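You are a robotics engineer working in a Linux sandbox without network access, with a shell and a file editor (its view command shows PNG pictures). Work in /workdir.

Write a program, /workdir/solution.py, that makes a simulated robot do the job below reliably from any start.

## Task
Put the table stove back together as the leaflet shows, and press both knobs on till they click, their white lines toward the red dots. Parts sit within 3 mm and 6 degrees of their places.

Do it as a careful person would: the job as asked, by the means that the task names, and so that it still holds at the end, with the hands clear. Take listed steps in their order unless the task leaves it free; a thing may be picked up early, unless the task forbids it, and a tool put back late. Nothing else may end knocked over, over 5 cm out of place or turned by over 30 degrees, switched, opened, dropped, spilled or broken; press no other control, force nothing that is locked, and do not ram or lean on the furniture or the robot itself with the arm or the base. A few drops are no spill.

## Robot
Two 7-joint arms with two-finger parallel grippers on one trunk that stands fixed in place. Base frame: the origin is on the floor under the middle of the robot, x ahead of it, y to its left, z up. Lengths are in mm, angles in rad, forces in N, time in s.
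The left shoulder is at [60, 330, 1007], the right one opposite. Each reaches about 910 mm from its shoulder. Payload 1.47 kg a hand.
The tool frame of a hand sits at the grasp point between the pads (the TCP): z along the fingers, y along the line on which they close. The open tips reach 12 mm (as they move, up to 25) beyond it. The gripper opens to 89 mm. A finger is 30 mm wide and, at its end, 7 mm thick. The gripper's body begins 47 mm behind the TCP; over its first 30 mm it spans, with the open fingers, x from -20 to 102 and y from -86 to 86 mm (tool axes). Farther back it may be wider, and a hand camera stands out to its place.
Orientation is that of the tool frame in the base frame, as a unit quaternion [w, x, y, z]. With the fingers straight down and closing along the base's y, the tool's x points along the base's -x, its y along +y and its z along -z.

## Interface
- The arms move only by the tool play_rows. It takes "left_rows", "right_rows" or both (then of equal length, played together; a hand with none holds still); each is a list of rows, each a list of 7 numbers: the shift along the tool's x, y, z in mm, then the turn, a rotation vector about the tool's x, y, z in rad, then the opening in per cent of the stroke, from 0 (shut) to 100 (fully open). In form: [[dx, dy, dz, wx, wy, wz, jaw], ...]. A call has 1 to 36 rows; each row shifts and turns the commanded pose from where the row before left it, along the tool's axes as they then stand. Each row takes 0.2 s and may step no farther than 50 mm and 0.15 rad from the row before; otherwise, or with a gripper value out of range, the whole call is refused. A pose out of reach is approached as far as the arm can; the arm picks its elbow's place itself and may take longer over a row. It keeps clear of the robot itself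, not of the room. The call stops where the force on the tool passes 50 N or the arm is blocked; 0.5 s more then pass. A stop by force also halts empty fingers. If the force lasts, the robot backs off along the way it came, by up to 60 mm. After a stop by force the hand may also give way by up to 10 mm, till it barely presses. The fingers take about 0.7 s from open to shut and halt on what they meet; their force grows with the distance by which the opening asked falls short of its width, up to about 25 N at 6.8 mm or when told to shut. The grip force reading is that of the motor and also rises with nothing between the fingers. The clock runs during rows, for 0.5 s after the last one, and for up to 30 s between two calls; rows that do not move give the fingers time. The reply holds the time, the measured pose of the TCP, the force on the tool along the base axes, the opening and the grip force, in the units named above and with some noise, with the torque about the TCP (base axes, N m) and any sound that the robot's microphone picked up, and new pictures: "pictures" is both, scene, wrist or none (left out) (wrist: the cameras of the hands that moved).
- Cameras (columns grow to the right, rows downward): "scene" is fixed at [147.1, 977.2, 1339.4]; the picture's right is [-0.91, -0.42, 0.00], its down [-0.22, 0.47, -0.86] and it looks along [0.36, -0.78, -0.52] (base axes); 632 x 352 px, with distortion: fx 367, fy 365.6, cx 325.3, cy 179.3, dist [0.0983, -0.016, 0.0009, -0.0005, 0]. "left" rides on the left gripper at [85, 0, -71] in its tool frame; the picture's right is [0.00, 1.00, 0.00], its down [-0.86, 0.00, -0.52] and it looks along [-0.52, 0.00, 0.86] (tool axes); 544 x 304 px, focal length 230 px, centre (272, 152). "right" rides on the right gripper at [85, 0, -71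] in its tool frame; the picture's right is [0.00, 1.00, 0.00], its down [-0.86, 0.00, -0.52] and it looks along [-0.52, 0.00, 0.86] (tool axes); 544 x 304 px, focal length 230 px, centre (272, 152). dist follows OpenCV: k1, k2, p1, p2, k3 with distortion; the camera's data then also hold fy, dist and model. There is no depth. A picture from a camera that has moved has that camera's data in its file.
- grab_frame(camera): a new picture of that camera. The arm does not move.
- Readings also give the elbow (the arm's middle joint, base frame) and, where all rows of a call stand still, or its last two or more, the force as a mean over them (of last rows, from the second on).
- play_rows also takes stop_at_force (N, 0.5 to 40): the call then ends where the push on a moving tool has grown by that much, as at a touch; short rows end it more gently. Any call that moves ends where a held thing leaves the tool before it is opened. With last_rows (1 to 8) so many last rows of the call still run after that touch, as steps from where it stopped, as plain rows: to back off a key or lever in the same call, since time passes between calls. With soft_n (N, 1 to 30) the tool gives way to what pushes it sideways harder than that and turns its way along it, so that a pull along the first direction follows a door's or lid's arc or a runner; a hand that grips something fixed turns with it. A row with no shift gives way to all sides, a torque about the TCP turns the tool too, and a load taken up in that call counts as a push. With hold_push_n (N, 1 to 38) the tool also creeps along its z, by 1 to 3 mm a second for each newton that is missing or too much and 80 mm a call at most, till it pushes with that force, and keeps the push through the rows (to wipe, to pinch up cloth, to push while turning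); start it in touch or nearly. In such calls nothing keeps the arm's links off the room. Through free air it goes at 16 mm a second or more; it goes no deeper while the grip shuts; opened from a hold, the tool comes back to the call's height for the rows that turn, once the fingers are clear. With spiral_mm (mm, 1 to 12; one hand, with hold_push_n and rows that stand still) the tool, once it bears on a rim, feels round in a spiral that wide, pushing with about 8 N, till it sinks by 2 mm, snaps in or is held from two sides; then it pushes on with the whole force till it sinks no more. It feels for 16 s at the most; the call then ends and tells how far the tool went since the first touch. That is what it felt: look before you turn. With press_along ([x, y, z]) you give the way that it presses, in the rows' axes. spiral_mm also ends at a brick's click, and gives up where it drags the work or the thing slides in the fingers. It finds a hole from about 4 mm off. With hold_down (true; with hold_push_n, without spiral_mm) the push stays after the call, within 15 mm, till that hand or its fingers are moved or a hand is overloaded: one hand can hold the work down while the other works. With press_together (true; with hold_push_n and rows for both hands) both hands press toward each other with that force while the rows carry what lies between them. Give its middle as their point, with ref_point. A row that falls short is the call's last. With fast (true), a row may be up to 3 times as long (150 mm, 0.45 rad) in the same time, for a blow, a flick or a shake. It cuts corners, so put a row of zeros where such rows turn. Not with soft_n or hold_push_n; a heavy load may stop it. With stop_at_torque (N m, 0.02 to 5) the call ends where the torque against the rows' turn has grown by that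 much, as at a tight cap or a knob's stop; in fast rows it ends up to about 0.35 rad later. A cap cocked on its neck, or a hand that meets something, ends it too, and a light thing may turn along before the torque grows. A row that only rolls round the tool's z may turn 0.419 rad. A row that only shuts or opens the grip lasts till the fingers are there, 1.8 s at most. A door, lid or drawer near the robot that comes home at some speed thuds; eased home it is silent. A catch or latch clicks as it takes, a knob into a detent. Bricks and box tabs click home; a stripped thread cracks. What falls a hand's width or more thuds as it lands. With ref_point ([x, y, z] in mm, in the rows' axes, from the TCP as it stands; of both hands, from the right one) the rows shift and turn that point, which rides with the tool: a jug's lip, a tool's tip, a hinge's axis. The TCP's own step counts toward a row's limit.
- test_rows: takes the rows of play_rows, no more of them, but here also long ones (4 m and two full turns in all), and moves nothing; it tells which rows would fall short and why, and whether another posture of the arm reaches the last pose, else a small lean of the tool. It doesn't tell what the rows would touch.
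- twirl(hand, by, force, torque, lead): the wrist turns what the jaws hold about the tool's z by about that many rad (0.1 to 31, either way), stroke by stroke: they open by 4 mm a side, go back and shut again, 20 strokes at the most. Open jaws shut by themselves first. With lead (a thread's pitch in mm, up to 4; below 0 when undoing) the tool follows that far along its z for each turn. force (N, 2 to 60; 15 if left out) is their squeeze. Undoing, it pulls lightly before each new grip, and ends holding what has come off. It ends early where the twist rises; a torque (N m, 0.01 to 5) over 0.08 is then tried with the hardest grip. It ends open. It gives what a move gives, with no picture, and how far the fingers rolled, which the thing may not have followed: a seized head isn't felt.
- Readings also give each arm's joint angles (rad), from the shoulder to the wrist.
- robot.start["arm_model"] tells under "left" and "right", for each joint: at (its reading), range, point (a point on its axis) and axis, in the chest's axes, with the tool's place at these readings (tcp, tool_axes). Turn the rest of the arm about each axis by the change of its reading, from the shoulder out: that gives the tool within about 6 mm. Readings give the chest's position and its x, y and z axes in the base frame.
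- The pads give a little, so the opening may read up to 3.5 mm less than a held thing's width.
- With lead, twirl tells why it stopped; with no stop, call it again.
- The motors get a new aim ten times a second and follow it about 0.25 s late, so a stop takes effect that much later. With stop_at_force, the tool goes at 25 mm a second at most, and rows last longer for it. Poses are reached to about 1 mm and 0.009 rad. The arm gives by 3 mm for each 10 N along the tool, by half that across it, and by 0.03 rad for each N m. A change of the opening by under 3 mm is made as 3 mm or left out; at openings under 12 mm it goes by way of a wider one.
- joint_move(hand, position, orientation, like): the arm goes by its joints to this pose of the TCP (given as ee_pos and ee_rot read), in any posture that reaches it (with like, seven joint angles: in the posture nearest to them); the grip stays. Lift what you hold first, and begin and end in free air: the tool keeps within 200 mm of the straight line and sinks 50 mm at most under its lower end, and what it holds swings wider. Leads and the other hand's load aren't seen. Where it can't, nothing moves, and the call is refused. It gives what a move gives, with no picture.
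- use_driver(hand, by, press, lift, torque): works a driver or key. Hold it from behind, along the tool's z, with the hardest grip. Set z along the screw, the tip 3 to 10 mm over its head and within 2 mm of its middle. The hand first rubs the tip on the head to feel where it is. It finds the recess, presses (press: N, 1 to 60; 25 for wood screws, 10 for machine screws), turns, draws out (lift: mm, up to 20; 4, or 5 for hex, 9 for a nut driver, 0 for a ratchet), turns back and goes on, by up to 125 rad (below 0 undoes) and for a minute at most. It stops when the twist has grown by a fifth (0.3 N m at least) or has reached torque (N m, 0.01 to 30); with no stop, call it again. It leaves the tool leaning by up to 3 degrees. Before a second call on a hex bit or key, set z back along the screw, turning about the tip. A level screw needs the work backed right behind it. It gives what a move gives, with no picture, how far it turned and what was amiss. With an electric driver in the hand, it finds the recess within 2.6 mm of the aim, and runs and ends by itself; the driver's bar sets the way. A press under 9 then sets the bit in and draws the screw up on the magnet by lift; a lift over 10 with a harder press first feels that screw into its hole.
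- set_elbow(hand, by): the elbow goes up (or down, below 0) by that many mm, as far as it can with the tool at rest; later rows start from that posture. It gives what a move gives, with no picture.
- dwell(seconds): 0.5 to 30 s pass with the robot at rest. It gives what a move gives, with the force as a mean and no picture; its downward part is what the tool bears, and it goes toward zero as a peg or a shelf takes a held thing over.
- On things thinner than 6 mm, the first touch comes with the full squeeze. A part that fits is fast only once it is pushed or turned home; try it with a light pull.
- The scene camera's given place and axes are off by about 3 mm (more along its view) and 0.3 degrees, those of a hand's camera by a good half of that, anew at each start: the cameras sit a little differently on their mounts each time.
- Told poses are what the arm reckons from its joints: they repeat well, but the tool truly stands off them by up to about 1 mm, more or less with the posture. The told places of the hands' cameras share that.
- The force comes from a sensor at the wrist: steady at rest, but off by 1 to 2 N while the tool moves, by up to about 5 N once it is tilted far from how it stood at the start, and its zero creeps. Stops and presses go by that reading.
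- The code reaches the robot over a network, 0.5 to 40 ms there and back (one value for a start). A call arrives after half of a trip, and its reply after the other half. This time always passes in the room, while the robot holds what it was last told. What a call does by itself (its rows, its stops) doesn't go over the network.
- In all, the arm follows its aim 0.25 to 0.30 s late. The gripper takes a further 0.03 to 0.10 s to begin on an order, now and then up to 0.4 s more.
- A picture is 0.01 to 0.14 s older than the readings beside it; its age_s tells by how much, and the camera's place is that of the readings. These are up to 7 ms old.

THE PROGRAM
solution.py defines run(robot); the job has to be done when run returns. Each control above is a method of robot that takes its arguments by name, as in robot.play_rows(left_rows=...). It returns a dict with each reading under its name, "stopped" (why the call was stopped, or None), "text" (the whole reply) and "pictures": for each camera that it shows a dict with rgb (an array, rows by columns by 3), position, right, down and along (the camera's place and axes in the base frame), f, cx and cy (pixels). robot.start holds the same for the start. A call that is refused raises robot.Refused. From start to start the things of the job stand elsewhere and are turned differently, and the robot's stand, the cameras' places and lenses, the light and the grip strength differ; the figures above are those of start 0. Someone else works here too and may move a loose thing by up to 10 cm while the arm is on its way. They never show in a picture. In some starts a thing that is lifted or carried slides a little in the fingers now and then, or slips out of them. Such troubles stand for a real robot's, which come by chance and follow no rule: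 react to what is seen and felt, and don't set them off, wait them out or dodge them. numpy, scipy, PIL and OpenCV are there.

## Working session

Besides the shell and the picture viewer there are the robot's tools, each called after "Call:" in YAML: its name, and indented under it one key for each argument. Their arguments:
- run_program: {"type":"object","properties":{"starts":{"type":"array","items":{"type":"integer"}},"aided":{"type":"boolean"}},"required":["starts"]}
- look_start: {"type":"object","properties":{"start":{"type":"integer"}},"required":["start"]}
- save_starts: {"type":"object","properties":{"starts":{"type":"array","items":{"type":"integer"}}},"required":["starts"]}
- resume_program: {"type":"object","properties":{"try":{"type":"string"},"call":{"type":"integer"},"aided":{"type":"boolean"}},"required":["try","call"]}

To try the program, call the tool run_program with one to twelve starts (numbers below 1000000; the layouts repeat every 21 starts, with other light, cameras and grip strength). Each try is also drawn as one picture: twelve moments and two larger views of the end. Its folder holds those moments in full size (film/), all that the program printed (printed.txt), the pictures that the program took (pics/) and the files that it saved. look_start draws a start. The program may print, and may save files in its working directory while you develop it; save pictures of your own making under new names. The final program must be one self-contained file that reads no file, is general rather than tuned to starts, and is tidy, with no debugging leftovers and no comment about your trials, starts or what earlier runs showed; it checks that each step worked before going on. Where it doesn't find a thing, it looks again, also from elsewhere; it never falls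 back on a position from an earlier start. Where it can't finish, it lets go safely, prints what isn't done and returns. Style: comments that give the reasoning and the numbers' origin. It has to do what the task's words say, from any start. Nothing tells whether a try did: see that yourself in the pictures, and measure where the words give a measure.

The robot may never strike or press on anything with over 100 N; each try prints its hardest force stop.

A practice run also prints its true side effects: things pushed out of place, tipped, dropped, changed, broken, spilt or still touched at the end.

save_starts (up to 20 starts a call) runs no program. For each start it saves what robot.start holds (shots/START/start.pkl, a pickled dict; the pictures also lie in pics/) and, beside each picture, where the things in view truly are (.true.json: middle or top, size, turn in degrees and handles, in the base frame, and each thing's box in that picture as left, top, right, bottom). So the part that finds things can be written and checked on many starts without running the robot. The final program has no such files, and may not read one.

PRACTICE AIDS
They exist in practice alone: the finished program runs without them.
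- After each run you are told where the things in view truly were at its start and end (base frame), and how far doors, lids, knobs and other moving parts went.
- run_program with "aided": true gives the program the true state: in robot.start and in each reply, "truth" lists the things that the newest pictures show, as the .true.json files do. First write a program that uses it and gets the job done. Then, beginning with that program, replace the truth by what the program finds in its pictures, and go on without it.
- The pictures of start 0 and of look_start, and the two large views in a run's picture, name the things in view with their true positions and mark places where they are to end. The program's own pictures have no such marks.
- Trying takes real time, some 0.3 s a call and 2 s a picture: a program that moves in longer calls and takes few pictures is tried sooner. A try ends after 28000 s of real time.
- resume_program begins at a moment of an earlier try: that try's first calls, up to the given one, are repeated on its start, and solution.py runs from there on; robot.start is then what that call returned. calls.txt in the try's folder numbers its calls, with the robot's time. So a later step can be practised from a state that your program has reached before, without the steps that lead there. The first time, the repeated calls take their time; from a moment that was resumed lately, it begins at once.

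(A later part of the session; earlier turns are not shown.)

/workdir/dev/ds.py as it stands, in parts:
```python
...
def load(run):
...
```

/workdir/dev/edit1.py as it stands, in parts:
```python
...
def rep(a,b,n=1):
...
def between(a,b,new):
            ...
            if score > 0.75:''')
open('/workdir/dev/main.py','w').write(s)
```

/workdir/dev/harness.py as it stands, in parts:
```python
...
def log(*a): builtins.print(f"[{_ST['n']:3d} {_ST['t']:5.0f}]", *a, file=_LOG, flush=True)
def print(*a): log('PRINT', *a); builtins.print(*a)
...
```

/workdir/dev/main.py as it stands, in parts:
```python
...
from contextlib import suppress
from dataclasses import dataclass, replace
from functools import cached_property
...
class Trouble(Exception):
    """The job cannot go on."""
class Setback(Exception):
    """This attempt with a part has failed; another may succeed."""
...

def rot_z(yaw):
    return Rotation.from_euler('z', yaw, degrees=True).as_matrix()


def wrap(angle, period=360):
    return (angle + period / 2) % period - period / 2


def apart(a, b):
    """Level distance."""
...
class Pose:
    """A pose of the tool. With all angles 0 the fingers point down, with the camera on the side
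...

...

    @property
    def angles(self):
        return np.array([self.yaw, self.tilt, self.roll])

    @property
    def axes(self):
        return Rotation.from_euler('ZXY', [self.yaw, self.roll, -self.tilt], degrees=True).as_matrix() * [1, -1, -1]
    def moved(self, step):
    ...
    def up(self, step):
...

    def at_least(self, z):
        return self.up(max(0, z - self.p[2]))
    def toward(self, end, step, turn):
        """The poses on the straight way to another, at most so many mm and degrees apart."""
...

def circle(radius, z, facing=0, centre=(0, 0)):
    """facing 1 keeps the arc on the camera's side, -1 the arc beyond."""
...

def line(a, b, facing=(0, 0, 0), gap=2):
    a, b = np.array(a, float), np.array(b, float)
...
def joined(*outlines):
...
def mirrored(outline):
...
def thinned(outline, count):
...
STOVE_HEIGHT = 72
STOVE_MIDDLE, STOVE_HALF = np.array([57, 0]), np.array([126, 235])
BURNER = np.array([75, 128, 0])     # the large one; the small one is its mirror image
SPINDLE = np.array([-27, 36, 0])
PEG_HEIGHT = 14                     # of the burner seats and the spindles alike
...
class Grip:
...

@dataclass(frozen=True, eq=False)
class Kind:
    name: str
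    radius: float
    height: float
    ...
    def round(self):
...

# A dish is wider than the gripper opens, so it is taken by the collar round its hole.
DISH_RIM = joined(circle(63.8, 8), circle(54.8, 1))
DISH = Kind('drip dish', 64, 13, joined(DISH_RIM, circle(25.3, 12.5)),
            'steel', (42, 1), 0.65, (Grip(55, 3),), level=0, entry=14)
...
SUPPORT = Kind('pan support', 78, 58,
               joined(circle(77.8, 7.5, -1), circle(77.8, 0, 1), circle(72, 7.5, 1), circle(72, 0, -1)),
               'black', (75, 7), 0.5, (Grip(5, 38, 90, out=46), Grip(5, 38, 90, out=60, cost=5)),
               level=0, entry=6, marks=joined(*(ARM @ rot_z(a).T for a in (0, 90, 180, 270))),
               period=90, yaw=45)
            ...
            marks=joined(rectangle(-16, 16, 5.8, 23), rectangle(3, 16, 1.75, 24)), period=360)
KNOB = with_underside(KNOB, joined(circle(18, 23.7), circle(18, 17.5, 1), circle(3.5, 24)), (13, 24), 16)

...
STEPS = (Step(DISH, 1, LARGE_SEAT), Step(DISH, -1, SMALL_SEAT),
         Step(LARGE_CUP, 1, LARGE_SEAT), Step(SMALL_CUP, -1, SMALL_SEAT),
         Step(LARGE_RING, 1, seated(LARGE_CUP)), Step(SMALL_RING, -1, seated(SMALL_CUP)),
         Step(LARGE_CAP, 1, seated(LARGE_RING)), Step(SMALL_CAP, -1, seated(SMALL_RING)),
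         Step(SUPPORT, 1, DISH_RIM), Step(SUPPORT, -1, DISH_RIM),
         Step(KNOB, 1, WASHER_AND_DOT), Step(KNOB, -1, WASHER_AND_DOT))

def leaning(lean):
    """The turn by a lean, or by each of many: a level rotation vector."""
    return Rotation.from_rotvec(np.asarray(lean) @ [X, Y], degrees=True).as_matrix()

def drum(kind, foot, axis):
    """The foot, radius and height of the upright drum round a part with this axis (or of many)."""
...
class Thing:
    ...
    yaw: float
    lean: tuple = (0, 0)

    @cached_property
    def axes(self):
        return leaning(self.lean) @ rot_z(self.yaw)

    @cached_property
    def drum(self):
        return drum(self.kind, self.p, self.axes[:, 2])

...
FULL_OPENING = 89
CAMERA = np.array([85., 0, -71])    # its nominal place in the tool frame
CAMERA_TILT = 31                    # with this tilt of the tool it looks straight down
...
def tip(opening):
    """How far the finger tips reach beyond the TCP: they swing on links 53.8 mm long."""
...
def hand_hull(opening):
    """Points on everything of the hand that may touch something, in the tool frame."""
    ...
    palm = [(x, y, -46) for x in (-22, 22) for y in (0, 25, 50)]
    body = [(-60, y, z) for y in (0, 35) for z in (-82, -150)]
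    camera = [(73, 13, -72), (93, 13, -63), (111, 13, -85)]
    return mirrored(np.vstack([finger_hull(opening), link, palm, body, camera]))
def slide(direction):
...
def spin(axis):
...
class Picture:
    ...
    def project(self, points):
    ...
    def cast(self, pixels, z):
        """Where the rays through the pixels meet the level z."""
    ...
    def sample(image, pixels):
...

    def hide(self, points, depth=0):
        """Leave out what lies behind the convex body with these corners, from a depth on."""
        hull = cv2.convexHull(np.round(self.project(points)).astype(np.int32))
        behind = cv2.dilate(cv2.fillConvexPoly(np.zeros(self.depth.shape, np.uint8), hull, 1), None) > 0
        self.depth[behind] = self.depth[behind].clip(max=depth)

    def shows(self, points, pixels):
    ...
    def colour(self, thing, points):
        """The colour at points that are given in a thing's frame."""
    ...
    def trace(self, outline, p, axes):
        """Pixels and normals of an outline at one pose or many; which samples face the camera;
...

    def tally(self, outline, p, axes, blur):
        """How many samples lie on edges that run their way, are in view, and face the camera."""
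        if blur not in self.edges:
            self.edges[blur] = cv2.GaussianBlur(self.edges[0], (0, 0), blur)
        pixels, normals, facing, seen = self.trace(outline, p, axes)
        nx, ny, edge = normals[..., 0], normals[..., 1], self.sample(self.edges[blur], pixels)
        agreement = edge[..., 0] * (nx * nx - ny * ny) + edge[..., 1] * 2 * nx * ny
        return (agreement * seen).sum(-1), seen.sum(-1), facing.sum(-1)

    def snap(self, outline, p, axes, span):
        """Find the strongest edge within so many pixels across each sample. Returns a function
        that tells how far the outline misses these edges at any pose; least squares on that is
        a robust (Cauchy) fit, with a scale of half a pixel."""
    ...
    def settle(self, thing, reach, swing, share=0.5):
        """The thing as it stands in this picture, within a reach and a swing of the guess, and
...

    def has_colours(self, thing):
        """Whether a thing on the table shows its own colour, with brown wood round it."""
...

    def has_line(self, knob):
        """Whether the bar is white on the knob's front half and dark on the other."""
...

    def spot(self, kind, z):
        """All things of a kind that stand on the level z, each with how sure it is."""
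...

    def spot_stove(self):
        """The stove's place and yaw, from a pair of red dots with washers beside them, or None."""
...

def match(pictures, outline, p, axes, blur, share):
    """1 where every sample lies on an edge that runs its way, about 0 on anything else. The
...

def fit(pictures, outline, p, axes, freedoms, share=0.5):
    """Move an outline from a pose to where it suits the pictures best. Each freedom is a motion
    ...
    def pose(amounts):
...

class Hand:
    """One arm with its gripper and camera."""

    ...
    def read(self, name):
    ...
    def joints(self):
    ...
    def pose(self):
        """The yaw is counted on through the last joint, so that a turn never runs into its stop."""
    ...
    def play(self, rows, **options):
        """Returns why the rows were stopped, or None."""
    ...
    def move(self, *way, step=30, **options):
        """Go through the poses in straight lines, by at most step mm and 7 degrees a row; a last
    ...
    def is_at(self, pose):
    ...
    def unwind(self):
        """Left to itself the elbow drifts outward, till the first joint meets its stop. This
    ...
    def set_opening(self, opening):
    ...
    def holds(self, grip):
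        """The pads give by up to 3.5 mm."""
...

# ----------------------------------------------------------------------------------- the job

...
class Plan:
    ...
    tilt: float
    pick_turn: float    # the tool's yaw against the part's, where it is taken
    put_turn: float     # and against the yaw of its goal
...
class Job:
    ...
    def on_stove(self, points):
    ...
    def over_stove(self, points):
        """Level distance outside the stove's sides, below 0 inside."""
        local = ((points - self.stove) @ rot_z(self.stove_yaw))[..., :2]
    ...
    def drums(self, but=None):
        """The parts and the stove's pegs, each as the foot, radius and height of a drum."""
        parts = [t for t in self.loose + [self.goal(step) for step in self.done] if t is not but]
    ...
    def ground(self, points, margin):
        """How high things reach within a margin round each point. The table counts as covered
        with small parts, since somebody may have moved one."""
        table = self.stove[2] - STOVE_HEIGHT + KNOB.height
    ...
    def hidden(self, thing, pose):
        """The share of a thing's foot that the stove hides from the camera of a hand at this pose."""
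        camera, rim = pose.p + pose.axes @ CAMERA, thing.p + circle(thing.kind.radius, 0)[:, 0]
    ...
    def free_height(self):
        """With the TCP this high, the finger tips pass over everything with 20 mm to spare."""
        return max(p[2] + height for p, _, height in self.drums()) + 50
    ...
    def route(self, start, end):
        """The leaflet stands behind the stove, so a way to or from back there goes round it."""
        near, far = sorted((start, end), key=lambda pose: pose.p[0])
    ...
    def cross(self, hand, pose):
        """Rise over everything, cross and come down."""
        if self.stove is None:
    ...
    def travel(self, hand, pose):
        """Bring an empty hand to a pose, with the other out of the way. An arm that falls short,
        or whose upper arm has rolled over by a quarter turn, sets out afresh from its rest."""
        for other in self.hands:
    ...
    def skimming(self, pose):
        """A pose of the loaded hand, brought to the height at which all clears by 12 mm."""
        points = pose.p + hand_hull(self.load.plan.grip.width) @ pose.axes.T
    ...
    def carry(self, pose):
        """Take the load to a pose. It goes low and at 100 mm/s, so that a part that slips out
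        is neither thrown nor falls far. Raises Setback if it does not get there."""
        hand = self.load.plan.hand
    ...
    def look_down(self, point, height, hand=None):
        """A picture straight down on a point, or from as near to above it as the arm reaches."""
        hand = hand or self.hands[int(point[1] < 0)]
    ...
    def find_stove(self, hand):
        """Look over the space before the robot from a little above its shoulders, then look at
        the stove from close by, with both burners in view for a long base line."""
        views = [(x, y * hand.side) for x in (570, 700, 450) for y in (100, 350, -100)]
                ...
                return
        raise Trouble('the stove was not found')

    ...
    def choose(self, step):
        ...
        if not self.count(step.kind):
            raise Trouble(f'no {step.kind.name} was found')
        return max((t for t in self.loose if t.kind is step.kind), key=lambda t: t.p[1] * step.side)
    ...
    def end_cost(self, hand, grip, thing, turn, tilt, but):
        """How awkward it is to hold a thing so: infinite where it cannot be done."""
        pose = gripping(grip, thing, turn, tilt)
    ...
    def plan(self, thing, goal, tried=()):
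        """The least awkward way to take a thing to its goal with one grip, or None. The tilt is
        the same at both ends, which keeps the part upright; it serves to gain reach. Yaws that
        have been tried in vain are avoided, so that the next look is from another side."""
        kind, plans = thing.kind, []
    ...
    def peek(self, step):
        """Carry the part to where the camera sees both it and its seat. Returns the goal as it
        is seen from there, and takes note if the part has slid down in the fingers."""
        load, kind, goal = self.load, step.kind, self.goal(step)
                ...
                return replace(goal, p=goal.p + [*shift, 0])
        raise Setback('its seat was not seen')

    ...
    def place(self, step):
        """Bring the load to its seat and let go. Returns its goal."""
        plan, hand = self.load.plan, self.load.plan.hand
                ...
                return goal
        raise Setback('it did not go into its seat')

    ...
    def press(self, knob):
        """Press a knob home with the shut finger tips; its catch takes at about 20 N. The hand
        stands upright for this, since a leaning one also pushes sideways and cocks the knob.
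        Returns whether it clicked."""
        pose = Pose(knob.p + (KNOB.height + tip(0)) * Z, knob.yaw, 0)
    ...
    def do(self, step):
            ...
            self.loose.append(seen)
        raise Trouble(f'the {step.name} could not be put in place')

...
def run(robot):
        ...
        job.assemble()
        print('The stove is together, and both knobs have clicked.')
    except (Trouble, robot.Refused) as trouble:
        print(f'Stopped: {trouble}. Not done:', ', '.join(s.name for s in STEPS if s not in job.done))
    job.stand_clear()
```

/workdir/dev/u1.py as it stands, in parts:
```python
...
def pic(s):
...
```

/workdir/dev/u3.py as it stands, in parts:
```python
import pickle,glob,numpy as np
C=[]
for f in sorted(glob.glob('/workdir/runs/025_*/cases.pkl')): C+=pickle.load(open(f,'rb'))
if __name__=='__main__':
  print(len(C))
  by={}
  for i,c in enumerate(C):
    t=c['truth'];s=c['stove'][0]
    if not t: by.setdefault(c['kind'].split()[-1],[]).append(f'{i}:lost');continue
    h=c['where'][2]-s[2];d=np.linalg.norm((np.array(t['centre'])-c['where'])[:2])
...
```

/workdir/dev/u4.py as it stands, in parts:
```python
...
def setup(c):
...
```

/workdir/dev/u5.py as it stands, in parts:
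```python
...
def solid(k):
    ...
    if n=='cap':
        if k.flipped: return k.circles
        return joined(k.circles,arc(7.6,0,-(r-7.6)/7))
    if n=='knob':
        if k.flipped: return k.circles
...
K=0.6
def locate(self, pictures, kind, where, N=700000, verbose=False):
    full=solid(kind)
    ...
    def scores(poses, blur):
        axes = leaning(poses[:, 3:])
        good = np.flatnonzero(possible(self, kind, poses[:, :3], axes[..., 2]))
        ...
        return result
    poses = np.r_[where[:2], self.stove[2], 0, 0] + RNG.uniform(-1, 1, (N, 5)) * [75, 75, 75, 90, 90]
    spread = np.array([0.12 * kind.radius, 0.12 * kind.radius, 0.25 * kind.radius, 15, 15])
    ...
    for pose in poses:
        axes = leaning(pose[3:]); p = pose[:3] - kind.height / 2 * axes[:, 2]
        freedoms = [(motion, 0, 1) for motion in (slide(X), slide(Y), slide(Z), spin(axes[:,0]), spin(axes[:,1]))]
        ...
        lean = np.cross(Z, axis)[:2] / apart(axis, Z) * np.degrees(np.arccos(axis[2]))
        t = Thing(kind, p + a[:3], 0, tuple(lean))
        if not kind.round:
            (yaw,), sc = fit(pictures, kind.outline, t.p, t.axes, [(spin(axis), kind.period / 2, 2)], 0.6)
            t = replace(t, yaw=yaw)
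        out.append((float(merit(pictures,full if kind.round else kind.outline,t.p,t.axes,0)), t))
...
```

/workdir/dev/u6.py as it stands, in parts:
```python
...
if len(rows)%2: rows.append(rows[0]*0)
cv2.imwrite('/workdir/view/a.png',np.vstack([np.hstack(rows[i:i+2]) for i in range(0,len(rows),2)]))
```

```bash
cd /workdir/dev; python - <<'E'
s=open('u5.py').read()
s=s.replace("""        if k.flipped: return k.circles
        return joined(k.circles)
""","""        if k.flipped: return joined(k.circles,*(line(a,b,Y-0.7*Z) for a,b in (((-15,5.8,0),(15,5.8,0)),((16,5.8,1),(16,5.8,14)),((-16,5.8,1),(-16,5.8,14)))))
        return joined(k.circles)
""")
s=s.replace("axes = leaning(poses[:, 3:])","axes = leaning(poses[:, 3:]) @ rot_z(np.degrees(np.arctan2(poses[:,4],poses[:,3])))")
s=s.replace("axes = leaning(pose[3:]); p","yaw=np.degrees(np.arctan2(pose[4],pose[3]));axes = leaning(pose[3:])@rot_z(yaw); p")
s=s.replace("Thing(kind, p + a[:3], 0, tuple(lean))","Thing(kind, p + a[:3], yaw, tuple(lean))").replace("(yaw,), sc","(dy,), sc").replace("yaw=yaw)","yaw=yaw+dy)")
s=s.replace("N=700000, verbose=False","N=700000, reach=75").replace("np.r_[where[:2], self.stove[2], 0, 0] + RNG.uniform(-1, 1, (N, 5)) * [75, 75, 75, 90, 90]","np.r_[where[:2], self.stove[2], 0, 0] + RNG.uniform(-1, 1, (N, 5)) * [reach, reach, 75, 90, 90]")
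open('u5.py','w').write(s)
E
cat > u7.py <<'E'
from u5 import *
rows=[]
for i in [int(i) for i in sys.argv[1].split(',')]:
    c=C[i];j,P=setup(c);k=KINDS[c['kind']];T=c['truth'];R=[]
    for side in (k,k.under):
        sc,t=locate(j,P,side,np.array(T['centre'],float),N=100000,reach=6);R.append((sc,t))
        L=np.hypot(*t.lean);L=180-L if side.flipped else L
        print(i,c['kind'],T['tilt'],f"{sc:.2f} raw {match(P,solid(side),t.p,t.axes,0,0.6):.2f} e{np.linalg.norm(t.p+k.height/2*t.axes[:,2]-T['centre']):.0f} L{L:.0f}",[round(float(match([p],solid(side),t.p,t.axes,0,0.6)),2) for p in P])
    t=max(R,key=lambda r:r[0])[1];t=replace(t,kind=replace(t.kind,circles=solid(t.kind),marks=None))
    rows.append(draw(c,P,[t]))
cv2.imwrite('/workdir/view/a.png',np.vstack([np.hstack(rows[i:i+2]) for i in range(0,len(rows),2)]))
E
python u7.py 19,36,93,13,91,63
```

```text
19 knob 123 0.24 raw 0.61 e11 L34 [0.64, 0.54, 0.66]
19 knob 123 0.41 raw 0.44 e1 L123 [0.38, 0.46, 0.46]
36 small burner cup 50 0.38 raw 0.46 e1 L50 [0.5, 0.4, 0.5]
36 small burner cup 50 0.25 raw 0.25 e7 L156 [0.29, 0.16, 0.32]
93 large burner cap 97 0.41 raw 0.44 e8 L69 [0.57, 0.38, 0.35]
93 large burner cap 97 0.39 raw 0.61 e1 L96 [0.7, 0.57, 0.56]
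13 large burner cap 97 0.44 raw 0.44 e10 L24 [0.45, 0.49, 0.39]
13 large burner cap 97 0.40 raw 0.40 e10 L154 [0.36, 0.38, 0.46]
91 large burner ring 90 0.36 raw 0.62 e1 L90 [0.64, 0.62, 0.58]
91 large burner ring 90 0.28 raw 0.59 e3 L84 [0.42, 0.68, 0.64]
63 small burner cup 50 0.59 raw 0.62 e1 L50 [0.67, 0.56, 0.6]
63 small burner cup 50 0.44 raw 0.44 e10 L159 [0.5, 0.24, 0.36]
```

View /workdir/view/a.png

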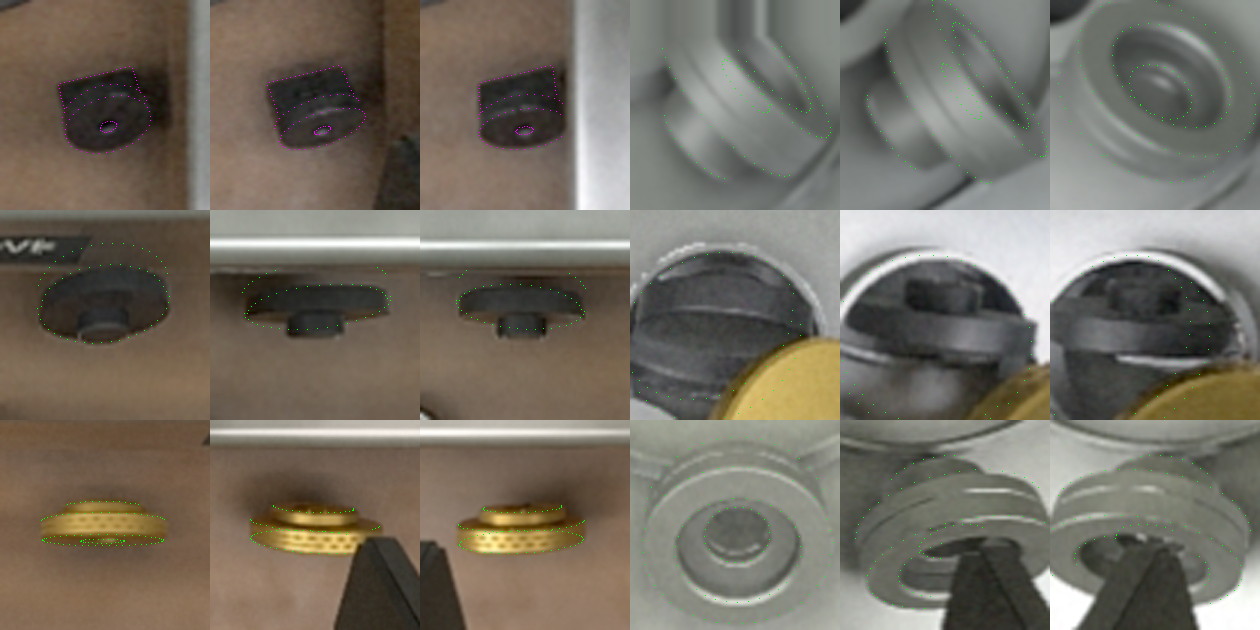

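```bash
cd /workdir/dev; cat > u8.py <<'E'
from u4 import *
import glob
def strays(self, z, radius):
    rows, columns = self.depth.shape
    places = self.cast(np.dstack(np.meshgrid(np.arange(0., columns, 3), np.arange(0., rows, 3))), z)
    points = places[..., None, :] + np.vstack([0 * Z, thinned(circle(1.3 * radius + 10, 0), 24)[:, 0]])
    pixels = self.project(points)
    shade = self.sample(np.log(cv2.GaussianBlur(self.rgb, (0, 0), 2) + 10), pixels)
    own, around = shade[..., :1, :], shade[..., 1:, :]
    contrast = np.percentile(np.linalg.norm(around - own, axis=-1), 20, axis=-1)
    wood = np.median(around[..., 0] - around[..., 2], axis=-1) > 0.14
    contrast *= wood & self.shows(points, pixels)[..., 0]
    peaks=(contrast == maximum_filter(contrast, 15)) & (contrast > THR)
    return places[peaks],contrast[peaks]
THR=0.12
true={};false=[];n=0
for d in sorted(glob.glob('/workdir/runs/024_*')+glob.glob('/workdir/runs/022_*')):
    S=pickle.load(open(d+'/shots.pkl','rb'))
    for i,s in enumerate(S[:11]):
        if not s['tag'].startswith('scan'): continue
        P=pic(s);j=Job.__new__(Job);j.stove,j.stove_yaw=s['stove'];n+=1
        P.hide(j.on_stove(np.array([(*(STOVE_MIDDLE + STOVE_HALF * signs), 0) for signs in itertools.product((1, -1), repeat=2)])),P.origin[2]-j.stove[2]+5)
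        pl,ct=strays(P,748,20)
        for p,c in zip(pl,ct):
            if not any(apart(p,np.array(t['centre']))<t['size'][0]/2+14 for t in s['truth'] if 'stove' != t['name'][-5:] and t['name']!='leaflet'):
                false.append((round(float(c),2),tuple((p-j.stove)[:2].round().tolist()),round(float(j.over_stove(p)))))
        for t in s['truth']:
            c=np.array(t['centre'],float)
            if t['size'][0]<47 and P.shows(c+circle(t['size'][0]/2,0)[:,0],P.project(c+circle(t['size'][0]/2,0)[:,0])).all():
                m=[k for p,k in zip(pl,ct) if apart(p,c)<28];true.setdefault(t['name'],[]).append(round(float(max(m,default=0)),2))
print(n,'pictures')
for k,v in true.items(): print(k,len(v),sorted(v)[:12],np.median(v))
for th in (.12,.15,.2,.3): print(th,sum(f[0]>th for f in false),sum(f[0]>th and f[2]>12 and f[1][0]<200 for f in false))
print(sorted(false,reverse=True)[:60:2])
E
python u8.py
```

```text
127 pictures
small burner cup 47 [0.77, 0.78, 0.78, 0.81, 0.83, 0.84, 0.85, 0.85, 0.88, 0.89, 0.9, 0.9] 1.0
small burner ring 47 [0.64, 0.69, 0.84, 0.87, 0.89, 0.9, 0.91, 0.92, 0.92, 0.92, 0.92, 0.93] 1.12
small burner cap 37 [0.6, 0.67, 0.69, 0.69, 0.7, 0.73, 0.73, 0.74, 0.75, 0.75, 0.77, 0.78] 0.93
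stove knob 72 [1.06, 1.13, 1.3, 1.31, 1.32, 1.38, 1.42, 1.47, 1.49, 1.51, 1.53, 1.54] 1.93
large burner cap 63 [0.5, 0.51, 0.51, 0.53, 0.55, 0.55, 0.56, 0.56, 0.59, 0.6, 0.61, 0.64] 1.4
0.12 2747 1641
0.15 2332 1338
0.2 1804 936
0.3 1357 714
[(2.47, (-327.0, 4.0), 258), (2.38, (-313.0, -4.0), 244), (2.26, (-44.0, -745.0), 510), (2.21, (-313.0, 9.0), 244), (2.19, (-339.0, 23.0), 270), (2.03, (359.0, -69.0), 176), (1.96, (-328.0, 5.0), 259), (1.81, (-134.0, -776.0), 541), (1.73, (-147.0, -795.0), 560), (1.7, (-43.0, -749.0), 514), (1.68, (-138.0, -777.0), 542), (1.66, (-125.0, -670.0), 435), (1.61, (-123.0, -675.0), 440), (1.6, (-136.0, -779.0), 544), (1.58, (-35.0, -229.0), -6), (1.58, (-136.0, -777.0), 542), (1.57, (-136.0, -788.0), 553), (1.56, (-136.0, -785.0), 549), (1.55, (-137.0, -778.0), 544), (1.54, (-126.0, -667.0), 432), (1.53, (7.0, -651.0), 416), (1.53, (-123.0, -665.0), 430), (1.52, (-123.0, -665.0), 429), (1.52, (-314.0, 8.0), 245), (1.51, (-138.0, -783.0), 548), (1.5, (-127.0, -675.0), 440), (1.48, (-339.0, -92.0), 270), (1.45, (-35.0, -230.0), -5), (1.45, (-132.0, -772.0), 537), (1.44, (-123.0, -665.0), 429)]
```

```bash
cd /workdir/dev; python - <<'E'
s=open('u8.py').read()
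a=s.index("    contrast = np.percentile");b=s.index("    peaks=")
s=s[:a]+"""    shown = self.shows(points, pixels)
    wood = shown[..., 1:] & (around[..., 0] - around[..., 1] > RG)
    contrast = np.where(wood, np.linalg.norm(around - own, axis=-1), 9)
    contrast = np.sort(contrast)[..., 2] * (wood.mean(-1) > 0.55) * shown[..., 0]
"""+s[b:]
s=s.replace("THR=0.12","THR=0.3;RG=float(sys.argv[1])").replace("(.12,.15,.2,.3)","(.3,.4,.5)").replace("[:60:2]","[:120:4]")
open('u8.py','w').write(s)
E
python u8.py 0.1 > /tmp/b0 & python u8.py 0.15 > /tmp/b1; wait; cat /tmp/b0 /tmp/b1
```

```text
127 pictures
small burner cup 47 [0.87, 0.93, 0.98, 0.99, 1.0, 1.01, 1.02, 1.03, 1.03, 1.04, 1.06, 1.06] 1.09
small burner ring 47 [0.61, 0.64, 0.71, 0.73, 0.77, 0.77, 0.8, 0.8, 0.8, 0.83, 0.87, 0.87] 1.05
small burner cap 37 [0.0, 0.55, 0.56, 0.58, 0.58, 0.63, 0.64, 0.65, 0.66, 0.71, 0.72, 0.73] 0.82
stove knob 72 [1.04, 1.11, 1.14, 1.21, 1.22, 1.24, 1.25, 1.26, 1.28, 1.34, 1.36, 1.37] 1.94
large burner cap 63 [0.41, 0.42, 0.47, 0.48, 0.49, 0.5, 0.51, 0.52, 0.52, 0.54, 0.54, 0.58] 1.41
0.3 343 48
0.4 256 31
0.5 205 22
[(1.71, (278.0, 225.0), 96), (1.59, (296.0, 242.0), 112), (1.56, (-123.0, -672.0), 437), (1.53, (269.0, 224.0), 85), (1.52, (-138.0, -783.0), 548), (1.49, (301.0, 178.0), 118), (1.47, (254.0, 231.0), 70), (1.46, (-35.0, -229.0), -6), (1.43, (285.0, -155.0), 102), (1.4, (263.0, 110.0), 80), (1.38, (-35.0, -229.0), -6), (1.33, (-125.0, -654.0), 419), (1.3, (-38.0, -228.0), -7), (1.25, (-36.0, -229.0), -6), (1.2, (-32.0, -232.0), -3), (1.16, (-37.0, -230.0), -5), (1.09, (-40.0, -232.0), -3), (1.03, (162.0, 197.0), -21), (0.93, (165.0, -195.0), -19), (0.88, (162.0, 197.0), -21), (0.85, (161.0, 198.0), -22), (0.84, (121.0, -663.0), 428), (0.81, (105.0, -229.0), -6), (0.77,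 (157.0, -197.0), -27), (0.76, (-46.0, 230.0), -5), (0.74, (-45.0, 227.0), -8), (0.73, (-39.0, 230.0), -5), (0.71, (117.0, 232.0), -3), (0.69, (279.0, -646.0), 411), (0.68, (161.0, -197.0), -21)]
127 pictures
small burner cup 47 [0.0, 0.0, 0.94, 1.02, 1.02, 1.03, 1.04, 1.04, 1.05, 1.05, 1.06, 1.06] 1.11
small burner ring 47 [0.0, 0.0, 0.0, 0.61, 0.64, 0.71, 0.73, 0.77, 0.8, 0.8, 0.83, 0.83] 1.04
small burner cap 37 [0.0, 0.55, 0.56, 0.58, 0.58, 0.62, 0.63, 0.65, 0.66, 0.71, 0.72, 0.74] 0.82
stove knob 72 [0.0, 0.55, 1.04, 1.11, 1.14, 1.21, 1.24, 1.25, 1.26, 1.28, 1.28, 1.36] 1.9
large burner cap 63 [0.0, 0.0, 0.41, 0.42, 0.44, 0.47, 0.48, 0.49, 0.5, 0.51, 0.52, 0.52] 1.33
0.3 281 8
0.4 213 0
0.5 173 0
[(1.7, (276.0, 260.0), 93), (1.58, (294.0, 278.0), 112), (1.52, (292.0, 242.0), 108), (1.49, (275.0, -116.0), 91), (1.46, (265.0, 223.0), 81), (1.44, (273.0, -144.0), 89), (1.44, (251.0, 231.0), 68), (1.39, (229.0, -162.0), 46), (1.37, (233.0, 200.0), 50), (1.34, (259.0, 114.0), 76), (1.31, (263.0, 178.0), 80), (1.28, (-35.0, -232.0), -3), (1.24, (-38.0, -230.0), -5), (1.17, (-39.0, -231.0), -4), (1.15, (-33.0, -229.0), -6), (1.03, (162.0, 197.0), -21), (0.85, (161.0, 198.0), -22), (0.83, (164.0, 200.0), -20), (0.79, (-38.0, 230.0), -5), (0.76, (-41.0, 231.0), -4), (0.74, (-38.0, 234.0), -1), (0.73, (-39.0, 230.0), -5), (0.71, (117.0, 232.0), -3), (0.68, (161.0, -197.0), -21), (0.68, (-28.0, 232.0), -3), (0.67, (121.0, 230.0), -4), (0.66, (126.0, -231.0), -4), (0.65, (-37.0, 232.0), -3), (0.64, (82.0, -230.0), -5), (0.63, (87.0, -231.0), -4)]
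```

```bash
cd /workdir; cat > dev/edit2.py <<'EOF'
exec(open('/workdir/dev/edit1.py').read())

rep('''def rot_z(yaw):
    return Rotation.from_euler('z', yaw, degrees=True).as_matrix()
''','''def rot_z(yaw):
    return Rotation.from_rotvec(np.multiply.outer(yaw, Z), degrees=True).as_matrix()


def leaning(lean):
    """The turn that belongs to a lean, which is a level rotation vector."""
    return Rotation.from_rotvec(np.asarray(lean) @ [X, Y], degrees=True).as_matrix()
''')
between('def leaning(lean):\n    """The turn by a lean','def drum(','')
rep('''    def at_least(self, z):''','''    def back(self, step):
        """As nearly upward as goes with a thing between the open pads."""
        across = self.axes[:, 1]
        way = Z - across[2] * across
        return self.moved(step * way / np.linalg.norm(way))

    def at_least(self, z):''')
between('def circle(','def line(','''def circle(radius, z, facing=0, up=0, centre=(0, 0)):
    """The normal has so much of the outward and of the upward direction: facing 1 keeps the arc
    on the camera's side, -1 the arc beyond."""
    angle = np.linspace(0, 2 * np.pi, int(16 + 1.2 * radius), endpoint=False)
    out = np.c_[np.cos(angle), np.sin(angle), 0 * angle]
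    return np.stack([radius * out + [*centre, z], np.cross(Z, out), facing * out + up * Z], axis=1)


''')
between('@dataclass(frozen=True, eq=False)\nclass Kind','# A dish is wider','''NO_EDGES = np.zeros((0, 3, 3))


@dataclass(frozen=True, eq=False)
class Kind:
    name: str
    radius: float
    height: float
    circles: np.ndarray     # the edges that look alike at any yaw
    colour: str
    face: tuple             # radius and height of a circle on which that colour shows
    least: float            # the least match of the edges that counts as seeing it
    grips: tuple
    level: float            # height of its foot over the stove's top when it is in place
    entry: float            # the same where it would stand on the rim of its seat
    marks: np.ndarray = field(default_factory=NO_EDGES.copy)    # the edges that show its yaw
    sides: np.ndarray = field(default_factory=NO_EDGES.copy)    # those that show when it tips about x
    period: int = 15        # the turn after which it fits again (round parts: any step)
    yaw: float = 0          # its yaw on the stove
    under: 'Kind' = None    # the same part lying upside down, as the small ones can
    flipped: bool = False

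    @property
    def outline(self):
        return joined(self.circles, self.marks)

    @property
    def round(self):
        return not len(self.marks)

    @property
    def small(self):
        return self.flipped or self.under is not None

    def with_underside(self, circles, face_z, low, sides=NO_EDGES):
        return replace(self, under=replace(
            self, circles=circles, marks=NO_EDGES, sides=sides, face=(self.radius - 4, face_z),
            grips=(Grip(2 * self.radius, low),), period=15, flipped=True))


def spigot_end(body, spigot, length):
    """Its rim shows once the camera looks past the body."""
    return circle(spigot, 0, 1, up=(spigot - body) / length)


def cup(size, radius, spigot):
    top = joined(circle(radius - 0.2, 23.8), circle(radius - 7.5, 24, up=1), circle(7.8, 17, up=1))
    under = joined(circle(radius - 0.2, 12), circle(radius, 0.3, 1), circle(spigot, 24), circle(7.8, 24, up=1))
    return Kind(f'{size} burner cup', radius, 24, top, 'steel', (radius - 4, 24), 0.7,
                (Grip(2 * radius, 13.5),), level=2, entry=14,
                sides=joined(circle(radius, 12, 1), spigot_end(radius, spigot, 12))).with_underside(under, 12, 3)


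def ring(size, radius, spigot):
    top = joined(circle(radius - 1, 15.5), circle(10.2, 15.7, up=1))
    under = joined(circle(radius - 0.6, 9.5), circle(radius - 0.6, 0.5, 1), circle(spigot, 16), circle(9.4, 16, up=1))
    return Kind(f'{size} burner ring', radius, 16, top, 'brass', (radius - 8, 16), 0.7,
                (Grip(2 * radius, 7.5),), level=20, entry=26,
                sides=joined(circle(radius - 0.6, 6.5, 1), spigot_end(radius, spigot, 6))).with_underside(under, 10, 2)


def cap(size, radius, spigot=7.6):
    top = joined(circle(radius, 14, -1), circle(radius - 1, 14.5, 1), circle(radius, 7, 1))
    under = joined(circle(radius, 9.3), circle(radius - 0.7, 1.5, 1), circle(spigot, 16))
    return Kind(f'{size} burner cap', radius, 16, top, 'black', (0.7 * radius, 15), 0.62,
                (Grip(2 * radius, 8),), level=29, entry=36,
                sides=spigot_end(radius, spigot, 7)).with_underside(under, 9, 1.5)


# Cups, rings and caps stand on a narrow spigot. The tips stop 1 to 1.5 mm above the underside
# of the wide body, so that they stay off the part beneath when the spigot goes home.
LARGE_CUP, SMALL_CUP = cup('large', 28, 15.4), cup('small', 22, 11.4)
LARGE_RING, SMALL_RING = ring('large', 29, 17.8), ring('small', 23, 12.6)
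LARGE_CAP, SMALL_CAP = cap('large', 22), cap('small', 16)

''')
rep('''# A dish is wider than the gripper opens, so it is taken by the collar round its hole.''','''# A dish is wider than the gripper opens, so it is taken by the collar round its hole, which
# stands 5 mm higher than its rim.''')
rep("Kind('drip dish', 64, 13,","Kind('drip dish', 64, 8,")
between('KNOB = with_underside','\n\n@dataclass(frozen=True, eq=False)\nclass Step','''# On its side it rests on the edges of the disc and of the bar, so the bar is level.
BAR = [(-16, 5.8, 14), (-16, 5.8, 0), (16, 5.8, 0), (16, 5.8, 14)]
KNOB = KNOB.with_underside(joined(circle(18, 23.7), circle(18, 17.5, 1), circle(3.5, 24)), 24, 15,
                           joined(*(line(a, b, Y - 0.7 * Z) for a, b in itertools.pairwise(BAR))))
''')
rep('from dataclasses import dataclass, replace','from dataclasses import dataclass, field, replace')
rep('''    @property
    def upright(self):''','''    @property
    def middle(self):
        return self.p + self.kind.height / 2 * self.axes[:, 2]

    @property
    def upright(self):''')
rep('''    body = [(-60, y, z) for y in (0, 35) for z in (-82, -150)]
''','''    body = [(-60, y, z) for y in (0, 35) for z in (-82, -150, -200, -250)] + [(60, 35, -250), (0, 60, -250)]
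''')
between('    def tally(','    def snap(','''    def tally(self, outline, p, axes, blur):
        """How many samples lie on edges that run their way; how many of these would do so on
        plain stripes; how many samples are in view; and how many face the camera."""
        if blur not in self.edges:
            self.edges[blur] = cv2.GaussianBlur(self.edges[0], (0, 0), blur)
        pixels, normals, facing, seen = self.trace(outline, p, axes)
        edges = self.sample(self.edges[blur], pixels) @ [1, 1j] * seen
        wanted = (normals @ [1, -1j]) ** 2 * seen
        striped = (edges.sum(-1) * wanted.sum(-1)).real / seen.sum(-1).clip(1)
        return (edges * wanted).sum(-1).real, striped, seen.sum(-1), facing.sum(-1)

''')
between('def match(','def fit(','''def match(pictures, outline, p, axes, blur, share, wary=0):
    """1 where every sample lies on an edge that runs its way, about 0 on anything else. The
    figure is cut where less than the given share of the outline is in view. A wary match makes
    less of straight edges, which a circle that is seen edge on would fit."""
    agreeing, striped, seen, facing = np.sum([picture.tally(outline, p, axes, blur) for picture in pictures], axis=0)
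    return (agreeing - wary * striped) / np.maximum(seen, share * facing + 1e-9)


''')
between('    def has_colours','    def has_line','''    def has_colours(self, thing, on_table=True):
        """Whether a thing shows its own colour and, on the table, has brown wood round it."""
        kind = thing.kind
        own, around = (self.colour(thing, circle(*where)[:, 0]) for where in (kind.face, (kind.radius + 14, 0)))
        (red, green, blue), brightness = own / own.sum(), own.sum() / around.sum()
        suits = {'brass': green - blue > 0.15,
                 'steel': red - blue < 0.09 and brightness > (1.1 if on_table else 0.5),
                 'black': (red - blue < 0.11 or brightness < 0.7) and brightness < 1.2}[kind.colour]
        if not on_table:
            return suits
        return suits and around[0] - around[2] > 0.055 * around.sum() and (kind is not KNOB or self.has_line(thing))

''')
between('    def spot(self','    def spot_stove','''    def places(self, z, gap):
        rows, columns = self.depth.shape
        return self.cast(np.dstack(np.meshgrid(np.arange(0., columns, gap), np.arange(0., rows, gap))), z)

    def spot(self, kind, z):
        """All things of a kind that stand on the level z, each with how sure it is."""
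        places = self.places(z, 2)
        scores = np.array([match([self], thinned(kind.circles, 48), row, np.eye(3), 0.9, 0.8) for row in places])
        peaks = (scores == maximum_filter(scores, 9)) & (scores > 0.25)
        found = [self.settle(Thing(kind, p, 0), 3, kind.period / 2, share=0.9)
                 for p in places[peaks][np.argsort(-scores[peaks])[:8]]]
        return [(thing, sure) for thing, sure in found if sure >= 1 and self.has_colours(thing)]

    def spot_strays(self, radius, z):
        """The places where anything of about this radius stands out from the wood round it."""
        places = self.places(z, 3)
        points = places[..., None, :] + np.vstack([0 * Z, thinned(circle(1.3 * radius + 10, 0), 24)[:, 0]])
        pixels = self.project(points)
        shown = self.shows(points, pixels)
        shade = self.sample(np.log(cv2.GaussianBlur(self.rgb, (0, 0), 2) + 10), pixels)
        own, around = shade[..., :1, :], shade[..., 1:, :]
        wood = shown[..., 1:] & (around[..., 0] - around[..., 1] > 0.1)
        # A shadow or a streak of grain goes on to one side at least; a part differs from all.
        contrast = np.sort(np.where(wood, np.linalg.norm(around - own, axis=-1), 9))[..., 2]
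        contrast *= shown[..., 0] & (wood.mean(-1) > 0.55)
        return places[(contrast == maximum_filter(contrast, 15)) & (contrast > 0.35)]

''')
rep('''class Hand:
    """One arm''','''def hunt(pictures, kind, centre, possible):
    """The likeliest ways in which a part lies within 75 mm of a point, each with its match.
    Of a great many random guesses (middle and lean) that the function given deems possible, the
    better ones are varied ever more finely, on edges that are blurred ever less."""
    random = np.random.default_rng(0)
    solid = joined(kind.circles, kind.sides)
    probe = thinned(solid, 48)

    def poses(guesses):
        yaws = np.degrees(np.arctan2(guesses[:, 4], guesses[:, 3]))
        axes = leaning(guesses[:, 3:]) @ rot_z(yaws)
        return guesses[:, :3] - kind.height / 2 * axes[..., 2], axes

    def rate(guesses, blur):
        feet, axes = poses(guesses)
        good, scores = np.flatnonzero(possible(kind, feet, axes[..., 2])), np.full(len(guesses), -1.)
        for first in range(0, len(good), 5000):
            some = good[first:first + 5000]
            scores[some] = match(pictures, probe, feet[some], axes[some], blur, 0.6, wary=0.6)
        return scores

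    steepest = 90 if kind.small else 60
    guesses = np.r_[centre, 0, 0] + random.uniform(-1, 1, (500000, 5)) * [75, 75, 75, steepest, steepest]
    spread, blur = np.r_[kind.radius * np.array([0.12, 0.12, 0.25]), 15, 15], max(kind.radius / 12, 2)
    scores = rate(guesses, blur)
    for count in 2 ** np.arange(10, 2, -1):
        kept = guesses[np.argsort(-scores)[:count], None]
        varied = kept + spread * random.normal(size=(count, 50, 5)) * random.uniform(size=(count, 50, 1))
        scores = rate(varied.reshape(-1, 5), blur).reshape(count, -1)
        guesses, scores = varied[np.arange(count), scores.argmax(1)], scores.max(1)
        spread, blur = 0.8 * spread, max(0.75 * blur, 0.9)

    found, outline = [], joined(solid, kind.marks)
    for p, axes in zip(*poses(guesses)):
        freedoms = [(motion, 0, 1) for motion in (slide(X), slide(Y), slide(Z), spin(axes[:, 0]), spin(axes[:, 1]))]
        amounts, _ = fit(pictures, solid, p, axes, freedoms, 0.6)
        thing = Thing.of(kind, p + amounts[:3], axes @ leaning(amounts[3:]))
        if not kind.round:
            amounts, _ = fit(pictures, outline, thing.p, thing.axes, [(spin(thing.axes[:, 2]), kind.period / 2, 2)], 0.6)
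            thing = replace(thing, yaw=thing.yaw + amounts[0])
        found.append((thing, match(pictures, outline, thing.p, thing.axes, 0, 0.6, wary=0.6)))
    return found


class Hand:
    """One arm''')
rep('''    lean: tuple = (0, 0)

''','''    lean: tuple = (0, 0)

    @classmethod
    def of(cls, kind, p, axes):
        lean = Rotation.align_vectors(axes[:, 2], Z)[0].as_rotvec(degrees=True)[:2]
        x, y, _ = leaning(lean).T @ axes[:, 0]
        return cls(kind, p, np.degrees(np.arctan2(y, x)), tuple(lean))

''')
s=s[:s.index('# ----------------------------------------------------------------------------------- the job')]+open('/workdir/dev/job.txt').read()
open('/workdir/dev/main.py','w').write(s)
EOF
cat > dev/job.txt <<'EOF'
# ----------------------------------------------------------------------------------- the job

HOVER = 45      # height of the close look over a grip: the fingers then clear all but a support
SEATED = 3      # half the height of the lowest rim that a part could be standing on
PLAY = 12       # the fingers open so much wider than the part
SURE, FAINT = 0.55, 0.3     # matches of a fallen part: beyond doubt, and just worth a try


def gripping(grip, thing, turn, tilt):
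    """The tool's pose for a grip on a thing; turn and tilt count in the thing's frame. Tilted
    pads are moved along the part, so that it is held near their lower corner, and are raised to
    keep that corner at the grip's height. Pads that come from the side reach past its axis."""
    axes = Pose(thing.p, turn, tilt).axes
    along_pad = -13 * np.tanh(tilt / 26)
    low = grip.low + (15 - abs(along_pad)) * abs(axes[2, 0])
    reach = tip(grip.width) - max(0, abs(tilt) - 45) / 7
    p = rot_z(turn) @ [-grip.out, 0, low] - axes @ [along_pad, 0, reach]
    return Pose.of(thing.p + thing.axes @ p, thing.axes @ axes, thing.yaw + turn)


@dataclass(frozen=True)
class Plan:
    cost: float
    hand: Hand
    grip: Grip
    tilt: float
    pick_turn: float    # the tool's yaw against the part's, where it is taken
    put_turn: float     # and against the yaw of its goal


@dataclass
class Load:
    plan: Plan
    origin: Thing       # as it lay when it was taken
    foot: np.ndarray    # these two in the tool frame
    axis: np.ndarray


class Job:
    def __init__(self, robot):
        self.hands = [Hand(robot, 'left'), Hand(robot, 'right')]
        self.stove, self.stove_yaw = None, None
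        self.loose = []     # the parts that are known to lie about
        self.sites = []     # the parts as they first stood, and so places known to be on the table
        self.done = []      # the steps done
        self.load = None

    # ---- what stands where

    @property
    def table(self):
        return self.stove[2] - STOVE_HEIGHT

    def on_table(self, thing):
        return thing.upright and abs(thing.p[2] - self.table) < SEATED

    def on_stove(self, points):
        return self.stove + points @ rot_z(self.stove_yaw).T

    def goal(self, step):
        return Thing(step.kind, self.on_stove(step.place), self.stove_yaw + step.kind.yaw)

    def over_stove(self, points):
        """Level distance outside the stove's sides, below 0 inside."""
        local = ((points - self.stove) @ rot_z(self.stove_yaw))[..., :2]
        return (abs(local - STOVE_MIDDLE) - STOVE_HALF).max(-1)

    def drums(self, but=None):
        """The parts and the stove's pegs, each as the foot, radius and height of a drum."""
        pegs = [(p, radius, PEG_HEIGHT) for place, radius in ((BURNER, 24), (SPINDLE, 4))
                for p in self.on_stove(mirrored(place))]
        return pegs + [t.drum for t in self.loose + [self.goal(step) for step in self.done] if t is not but]

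    def clearance(self, points, drums, weight=1):
        """The least gap between the points and the table, the stove or the drums. A gap in
        height counts by the weight."""
        z = points[:, 2]
        gaps = [weight * (z - self.table), np.maximum(self.over_stove(points), weight * (z - self.stove[2]))]
        return np.min(gaps + [np.maximum(apart(points, p) - radius, weight * (z - p[2] - height))
                              for p, radius, height in drums])

    def ground(self, points, margin):
        """How high things reach within a margin round each point. The table counts as covered
        with small parts, since somebody may have moved one."""
        table = self.table + KNOB.height
        heights = [np.where(self.over_stove(points) < margin, self.stove[2], table)]
        return np.max(heights + [np.where(apart(points, p) < radius + margin, p[2] + height, table)
                                 for p, radius, height in self.drums()], axis=0)

    def could_rest(self, kind, feet, axes):
        """Whether parts with these feet and axes are neither in the air nor sunk into the table
        or the stove. The corner of the drum round a leaning part is empty, and may sink."""
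        bottoms, _, _ = drum(kind, feet, axes)
        floor = np.where(self.over_stove(bottoms) < 0, self.stove[2], self.table) - 12 * apart(axes, Z)
        return (bottoms[:, 2] > floor - 3) & (bottoms[:, 2] < self.ground(bottoms, kind.radius) + 5) & (axes[:, 2] > 0)

    def hidden(self, thing, pose):
        """The share of a thing's foot that the stove hides from the camera of a hand at this pose."""
        camera, rim = pose.p + pose.axes @ CAMERA, thing.p + circle(thing.kind.radius, 0)[:, 0]
        rise = (self.stove[2] - thing.p[2]) / (camera[2] - thing.p[2])
        return np.mean(self.over_stove(rim + rise * (camera - rim)) < 0) if self.on_table(thing) else 0

    def free_height(self):
        """With the TCP this high, the finger tips pass over everything with 20 mm to spare."""
        return max(p[2] + height for p, _, height in self.drums()) + 50

    # ---- getting about

    def route(self, start, end):
        """The leaflet stands behind the stove, so a way to or from back there goes round it."""
        near, far = sorted((start, end), key=lambda pose: pose.p[0])
        corner = max(near.p[0], self.on_stove(BURNER)[0])
        return [start, far.moved((corner - far.p[0]) * X), end] if far.p[0] > corner + 40 else [start, end]

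    def cross(self, hand, pose):
        """Rise over everything, cross and come down."""
        if self.stove is None:
            return hand.move(pose)
        z = self.free_height()
        return hand.move(*self.route(hand.pose.at_least(z), pose.at_least(z)), pose)

    def park(self, hand):
        self.cross(hand, hand.rest)
        hand.unwind()

    def travel(self, hand, pose):
        """Bring an empty hand to a pose, with the other out of the way. An arm that falls short,
        or whose upper arm has rolled over by a quarter turn, sets out afresh from its rest."""
        for other in self.hands:
            if other is not hand and not other.is_at(other.rest):
                self.park(other)
        self.cross(hand, pose)
        if not hand.is_at(pose) or abs(hand.joints[2]) > np.pi / 2:
            self.park(hand)
            self.cross(hand, pose)
        return hand.is_at(pose)

    def skimming(self, pose):
        """A pose of the loaded hand, brought to the height at which all clears by 12 mm."""
        load = self.load
        points = pose.p + hand_hull(load.plan.grip.width) @ pose.axes.T
        bottom, radius, _ = drum(load.origin.kind, pose.p + pose.axes @ load.foot, pose.axes @ load.axis)
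        return pose.up(12 + max((self.ground(points, 15) - points[:, 2]).max(),
                                self.ground(bottom, radius + 15) - bottom[2]))

    def check_hold(self):
        if not self.load.plan.hand.holds(self.load.plan.grip):
            raise Setback('it slipped out of the fingers')

    def carry(self, pose):
        """Take the load to a pose. It goes low and at 100 mm/s, so that a part that slips out
        is neither thrown nor falls far."""
        hand = self.load.plan.hand
        self.check_hold()
        corners = self.route(hand.pose, replace(pose, p=np.r_[pose.p[:2], hand.p[2]]))
        way = corners[:1] + [between for a, b in itertools.pairwise(corners) for between in a.toward(b, 18, 7)]
        way = [self.skimming(between) for between in way]
        heights = maximum_filter([between.p[2] for between in way], 3)      # so the steps between clear, too
        heights[-1] = max(heights[-1], pose.p[2])
        hand.move(*map(Pose.at_least, way, heights), pose, step=20)
        self.check_hold()
        if not hand.is_at(pose):
            raise Setback('the arm did not get there')

    # ---- finding things

    def look(self, hand):
        picture = hand.look()
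        if self.stove is not None:
            corners = [(*(STOVE_MIDDLE + STOVE_HALF * signs), 0) for signs in itertools.product((1, -1), repeat=2)]
            picture.hide(self.on_stove(np.array(corners)), below=self.stove[2] - 8)
        return picture

    def look_down(self, point, height, hand=None):
        """A picture straight down on a point, or from as near to above it as the arm reaches."""
        hand = hand or self.hands[int(point[1] < 0)]
        pose = Pose(point + height * Z, 0, CAMERA_TILT)
        pose = pose.moved(-pose.axes @ CAMERA)
        if self.stove is not None:
            pose = pose.at_least(self.free_height())
        while hand.slack(pose) < 20 and apart(pose.p, hand.shoulder) > 300:
            pose = pose.moved(0.02 * (hand.shoulder - pose.p) * [1, 1, 0])
        self.travel(hand, pose)
        if hand.opening < FULL_OPENING:
            hand.set_opening(FULL_OPENING)
        return self.look(hand)

    def find_stove(self, hand):
        """Look over the space before the robot from a little above its shoulders, then look at
        the stove from close by, with both burners in view for a long base line."""
        views = [(x, y * hand.side) for x in (570, 700, 450) for y in (100, 350, -100)]
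        for x, y in views:
            stove = self.look_down(np.array([x, y, hand.shoulder[2]]), 150, hand).spot_stove()
            if stove:
                stove = self.look_down(stove[0] + rot_z(stove[1]) @ [20, 0, 0], 250, hand).spot_stove()
            if stove and hand.mount_errors:
                self.stove, self.stove_yaw = stove
                return
        raise Trouble('the stove was not found')

    def wanted(self, kind):
        return sum(step.kind is kind for step in STEPS if step not in self.done)

    def known(self, kind):
        return [t for t in self.loose if t.kind.name == kind.name]

    def scan(self, point, height=330):
        """Look down on a point of the table and take note of all parts that stand in view."""
        picture = self.look_down(np.r_[point[:2], self.table], height)
        found = [sighting for kind in dict.fromkeys(step.kind for step in STEPS) if self.wanted(kind)
                 for sighting in picture.spot(kind, self.table)]
        fresh = [t for t in self.loose if not self.on_table(t)]
        # A knob's disc would pass for a cap, so knobs have the first claim on a place.
        for thing, _ in sorted(found, key=lambda f: (f[0].kind is not KNOB, -f[1])):
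            overlapped = [t for t in self.loose + fresh if apart(thing.p, t.p) < thing.kind.radius + t.kind.radius - 8]
            if any(t in fresh for t in overlapped):
                continue
            fresh.append(thing)
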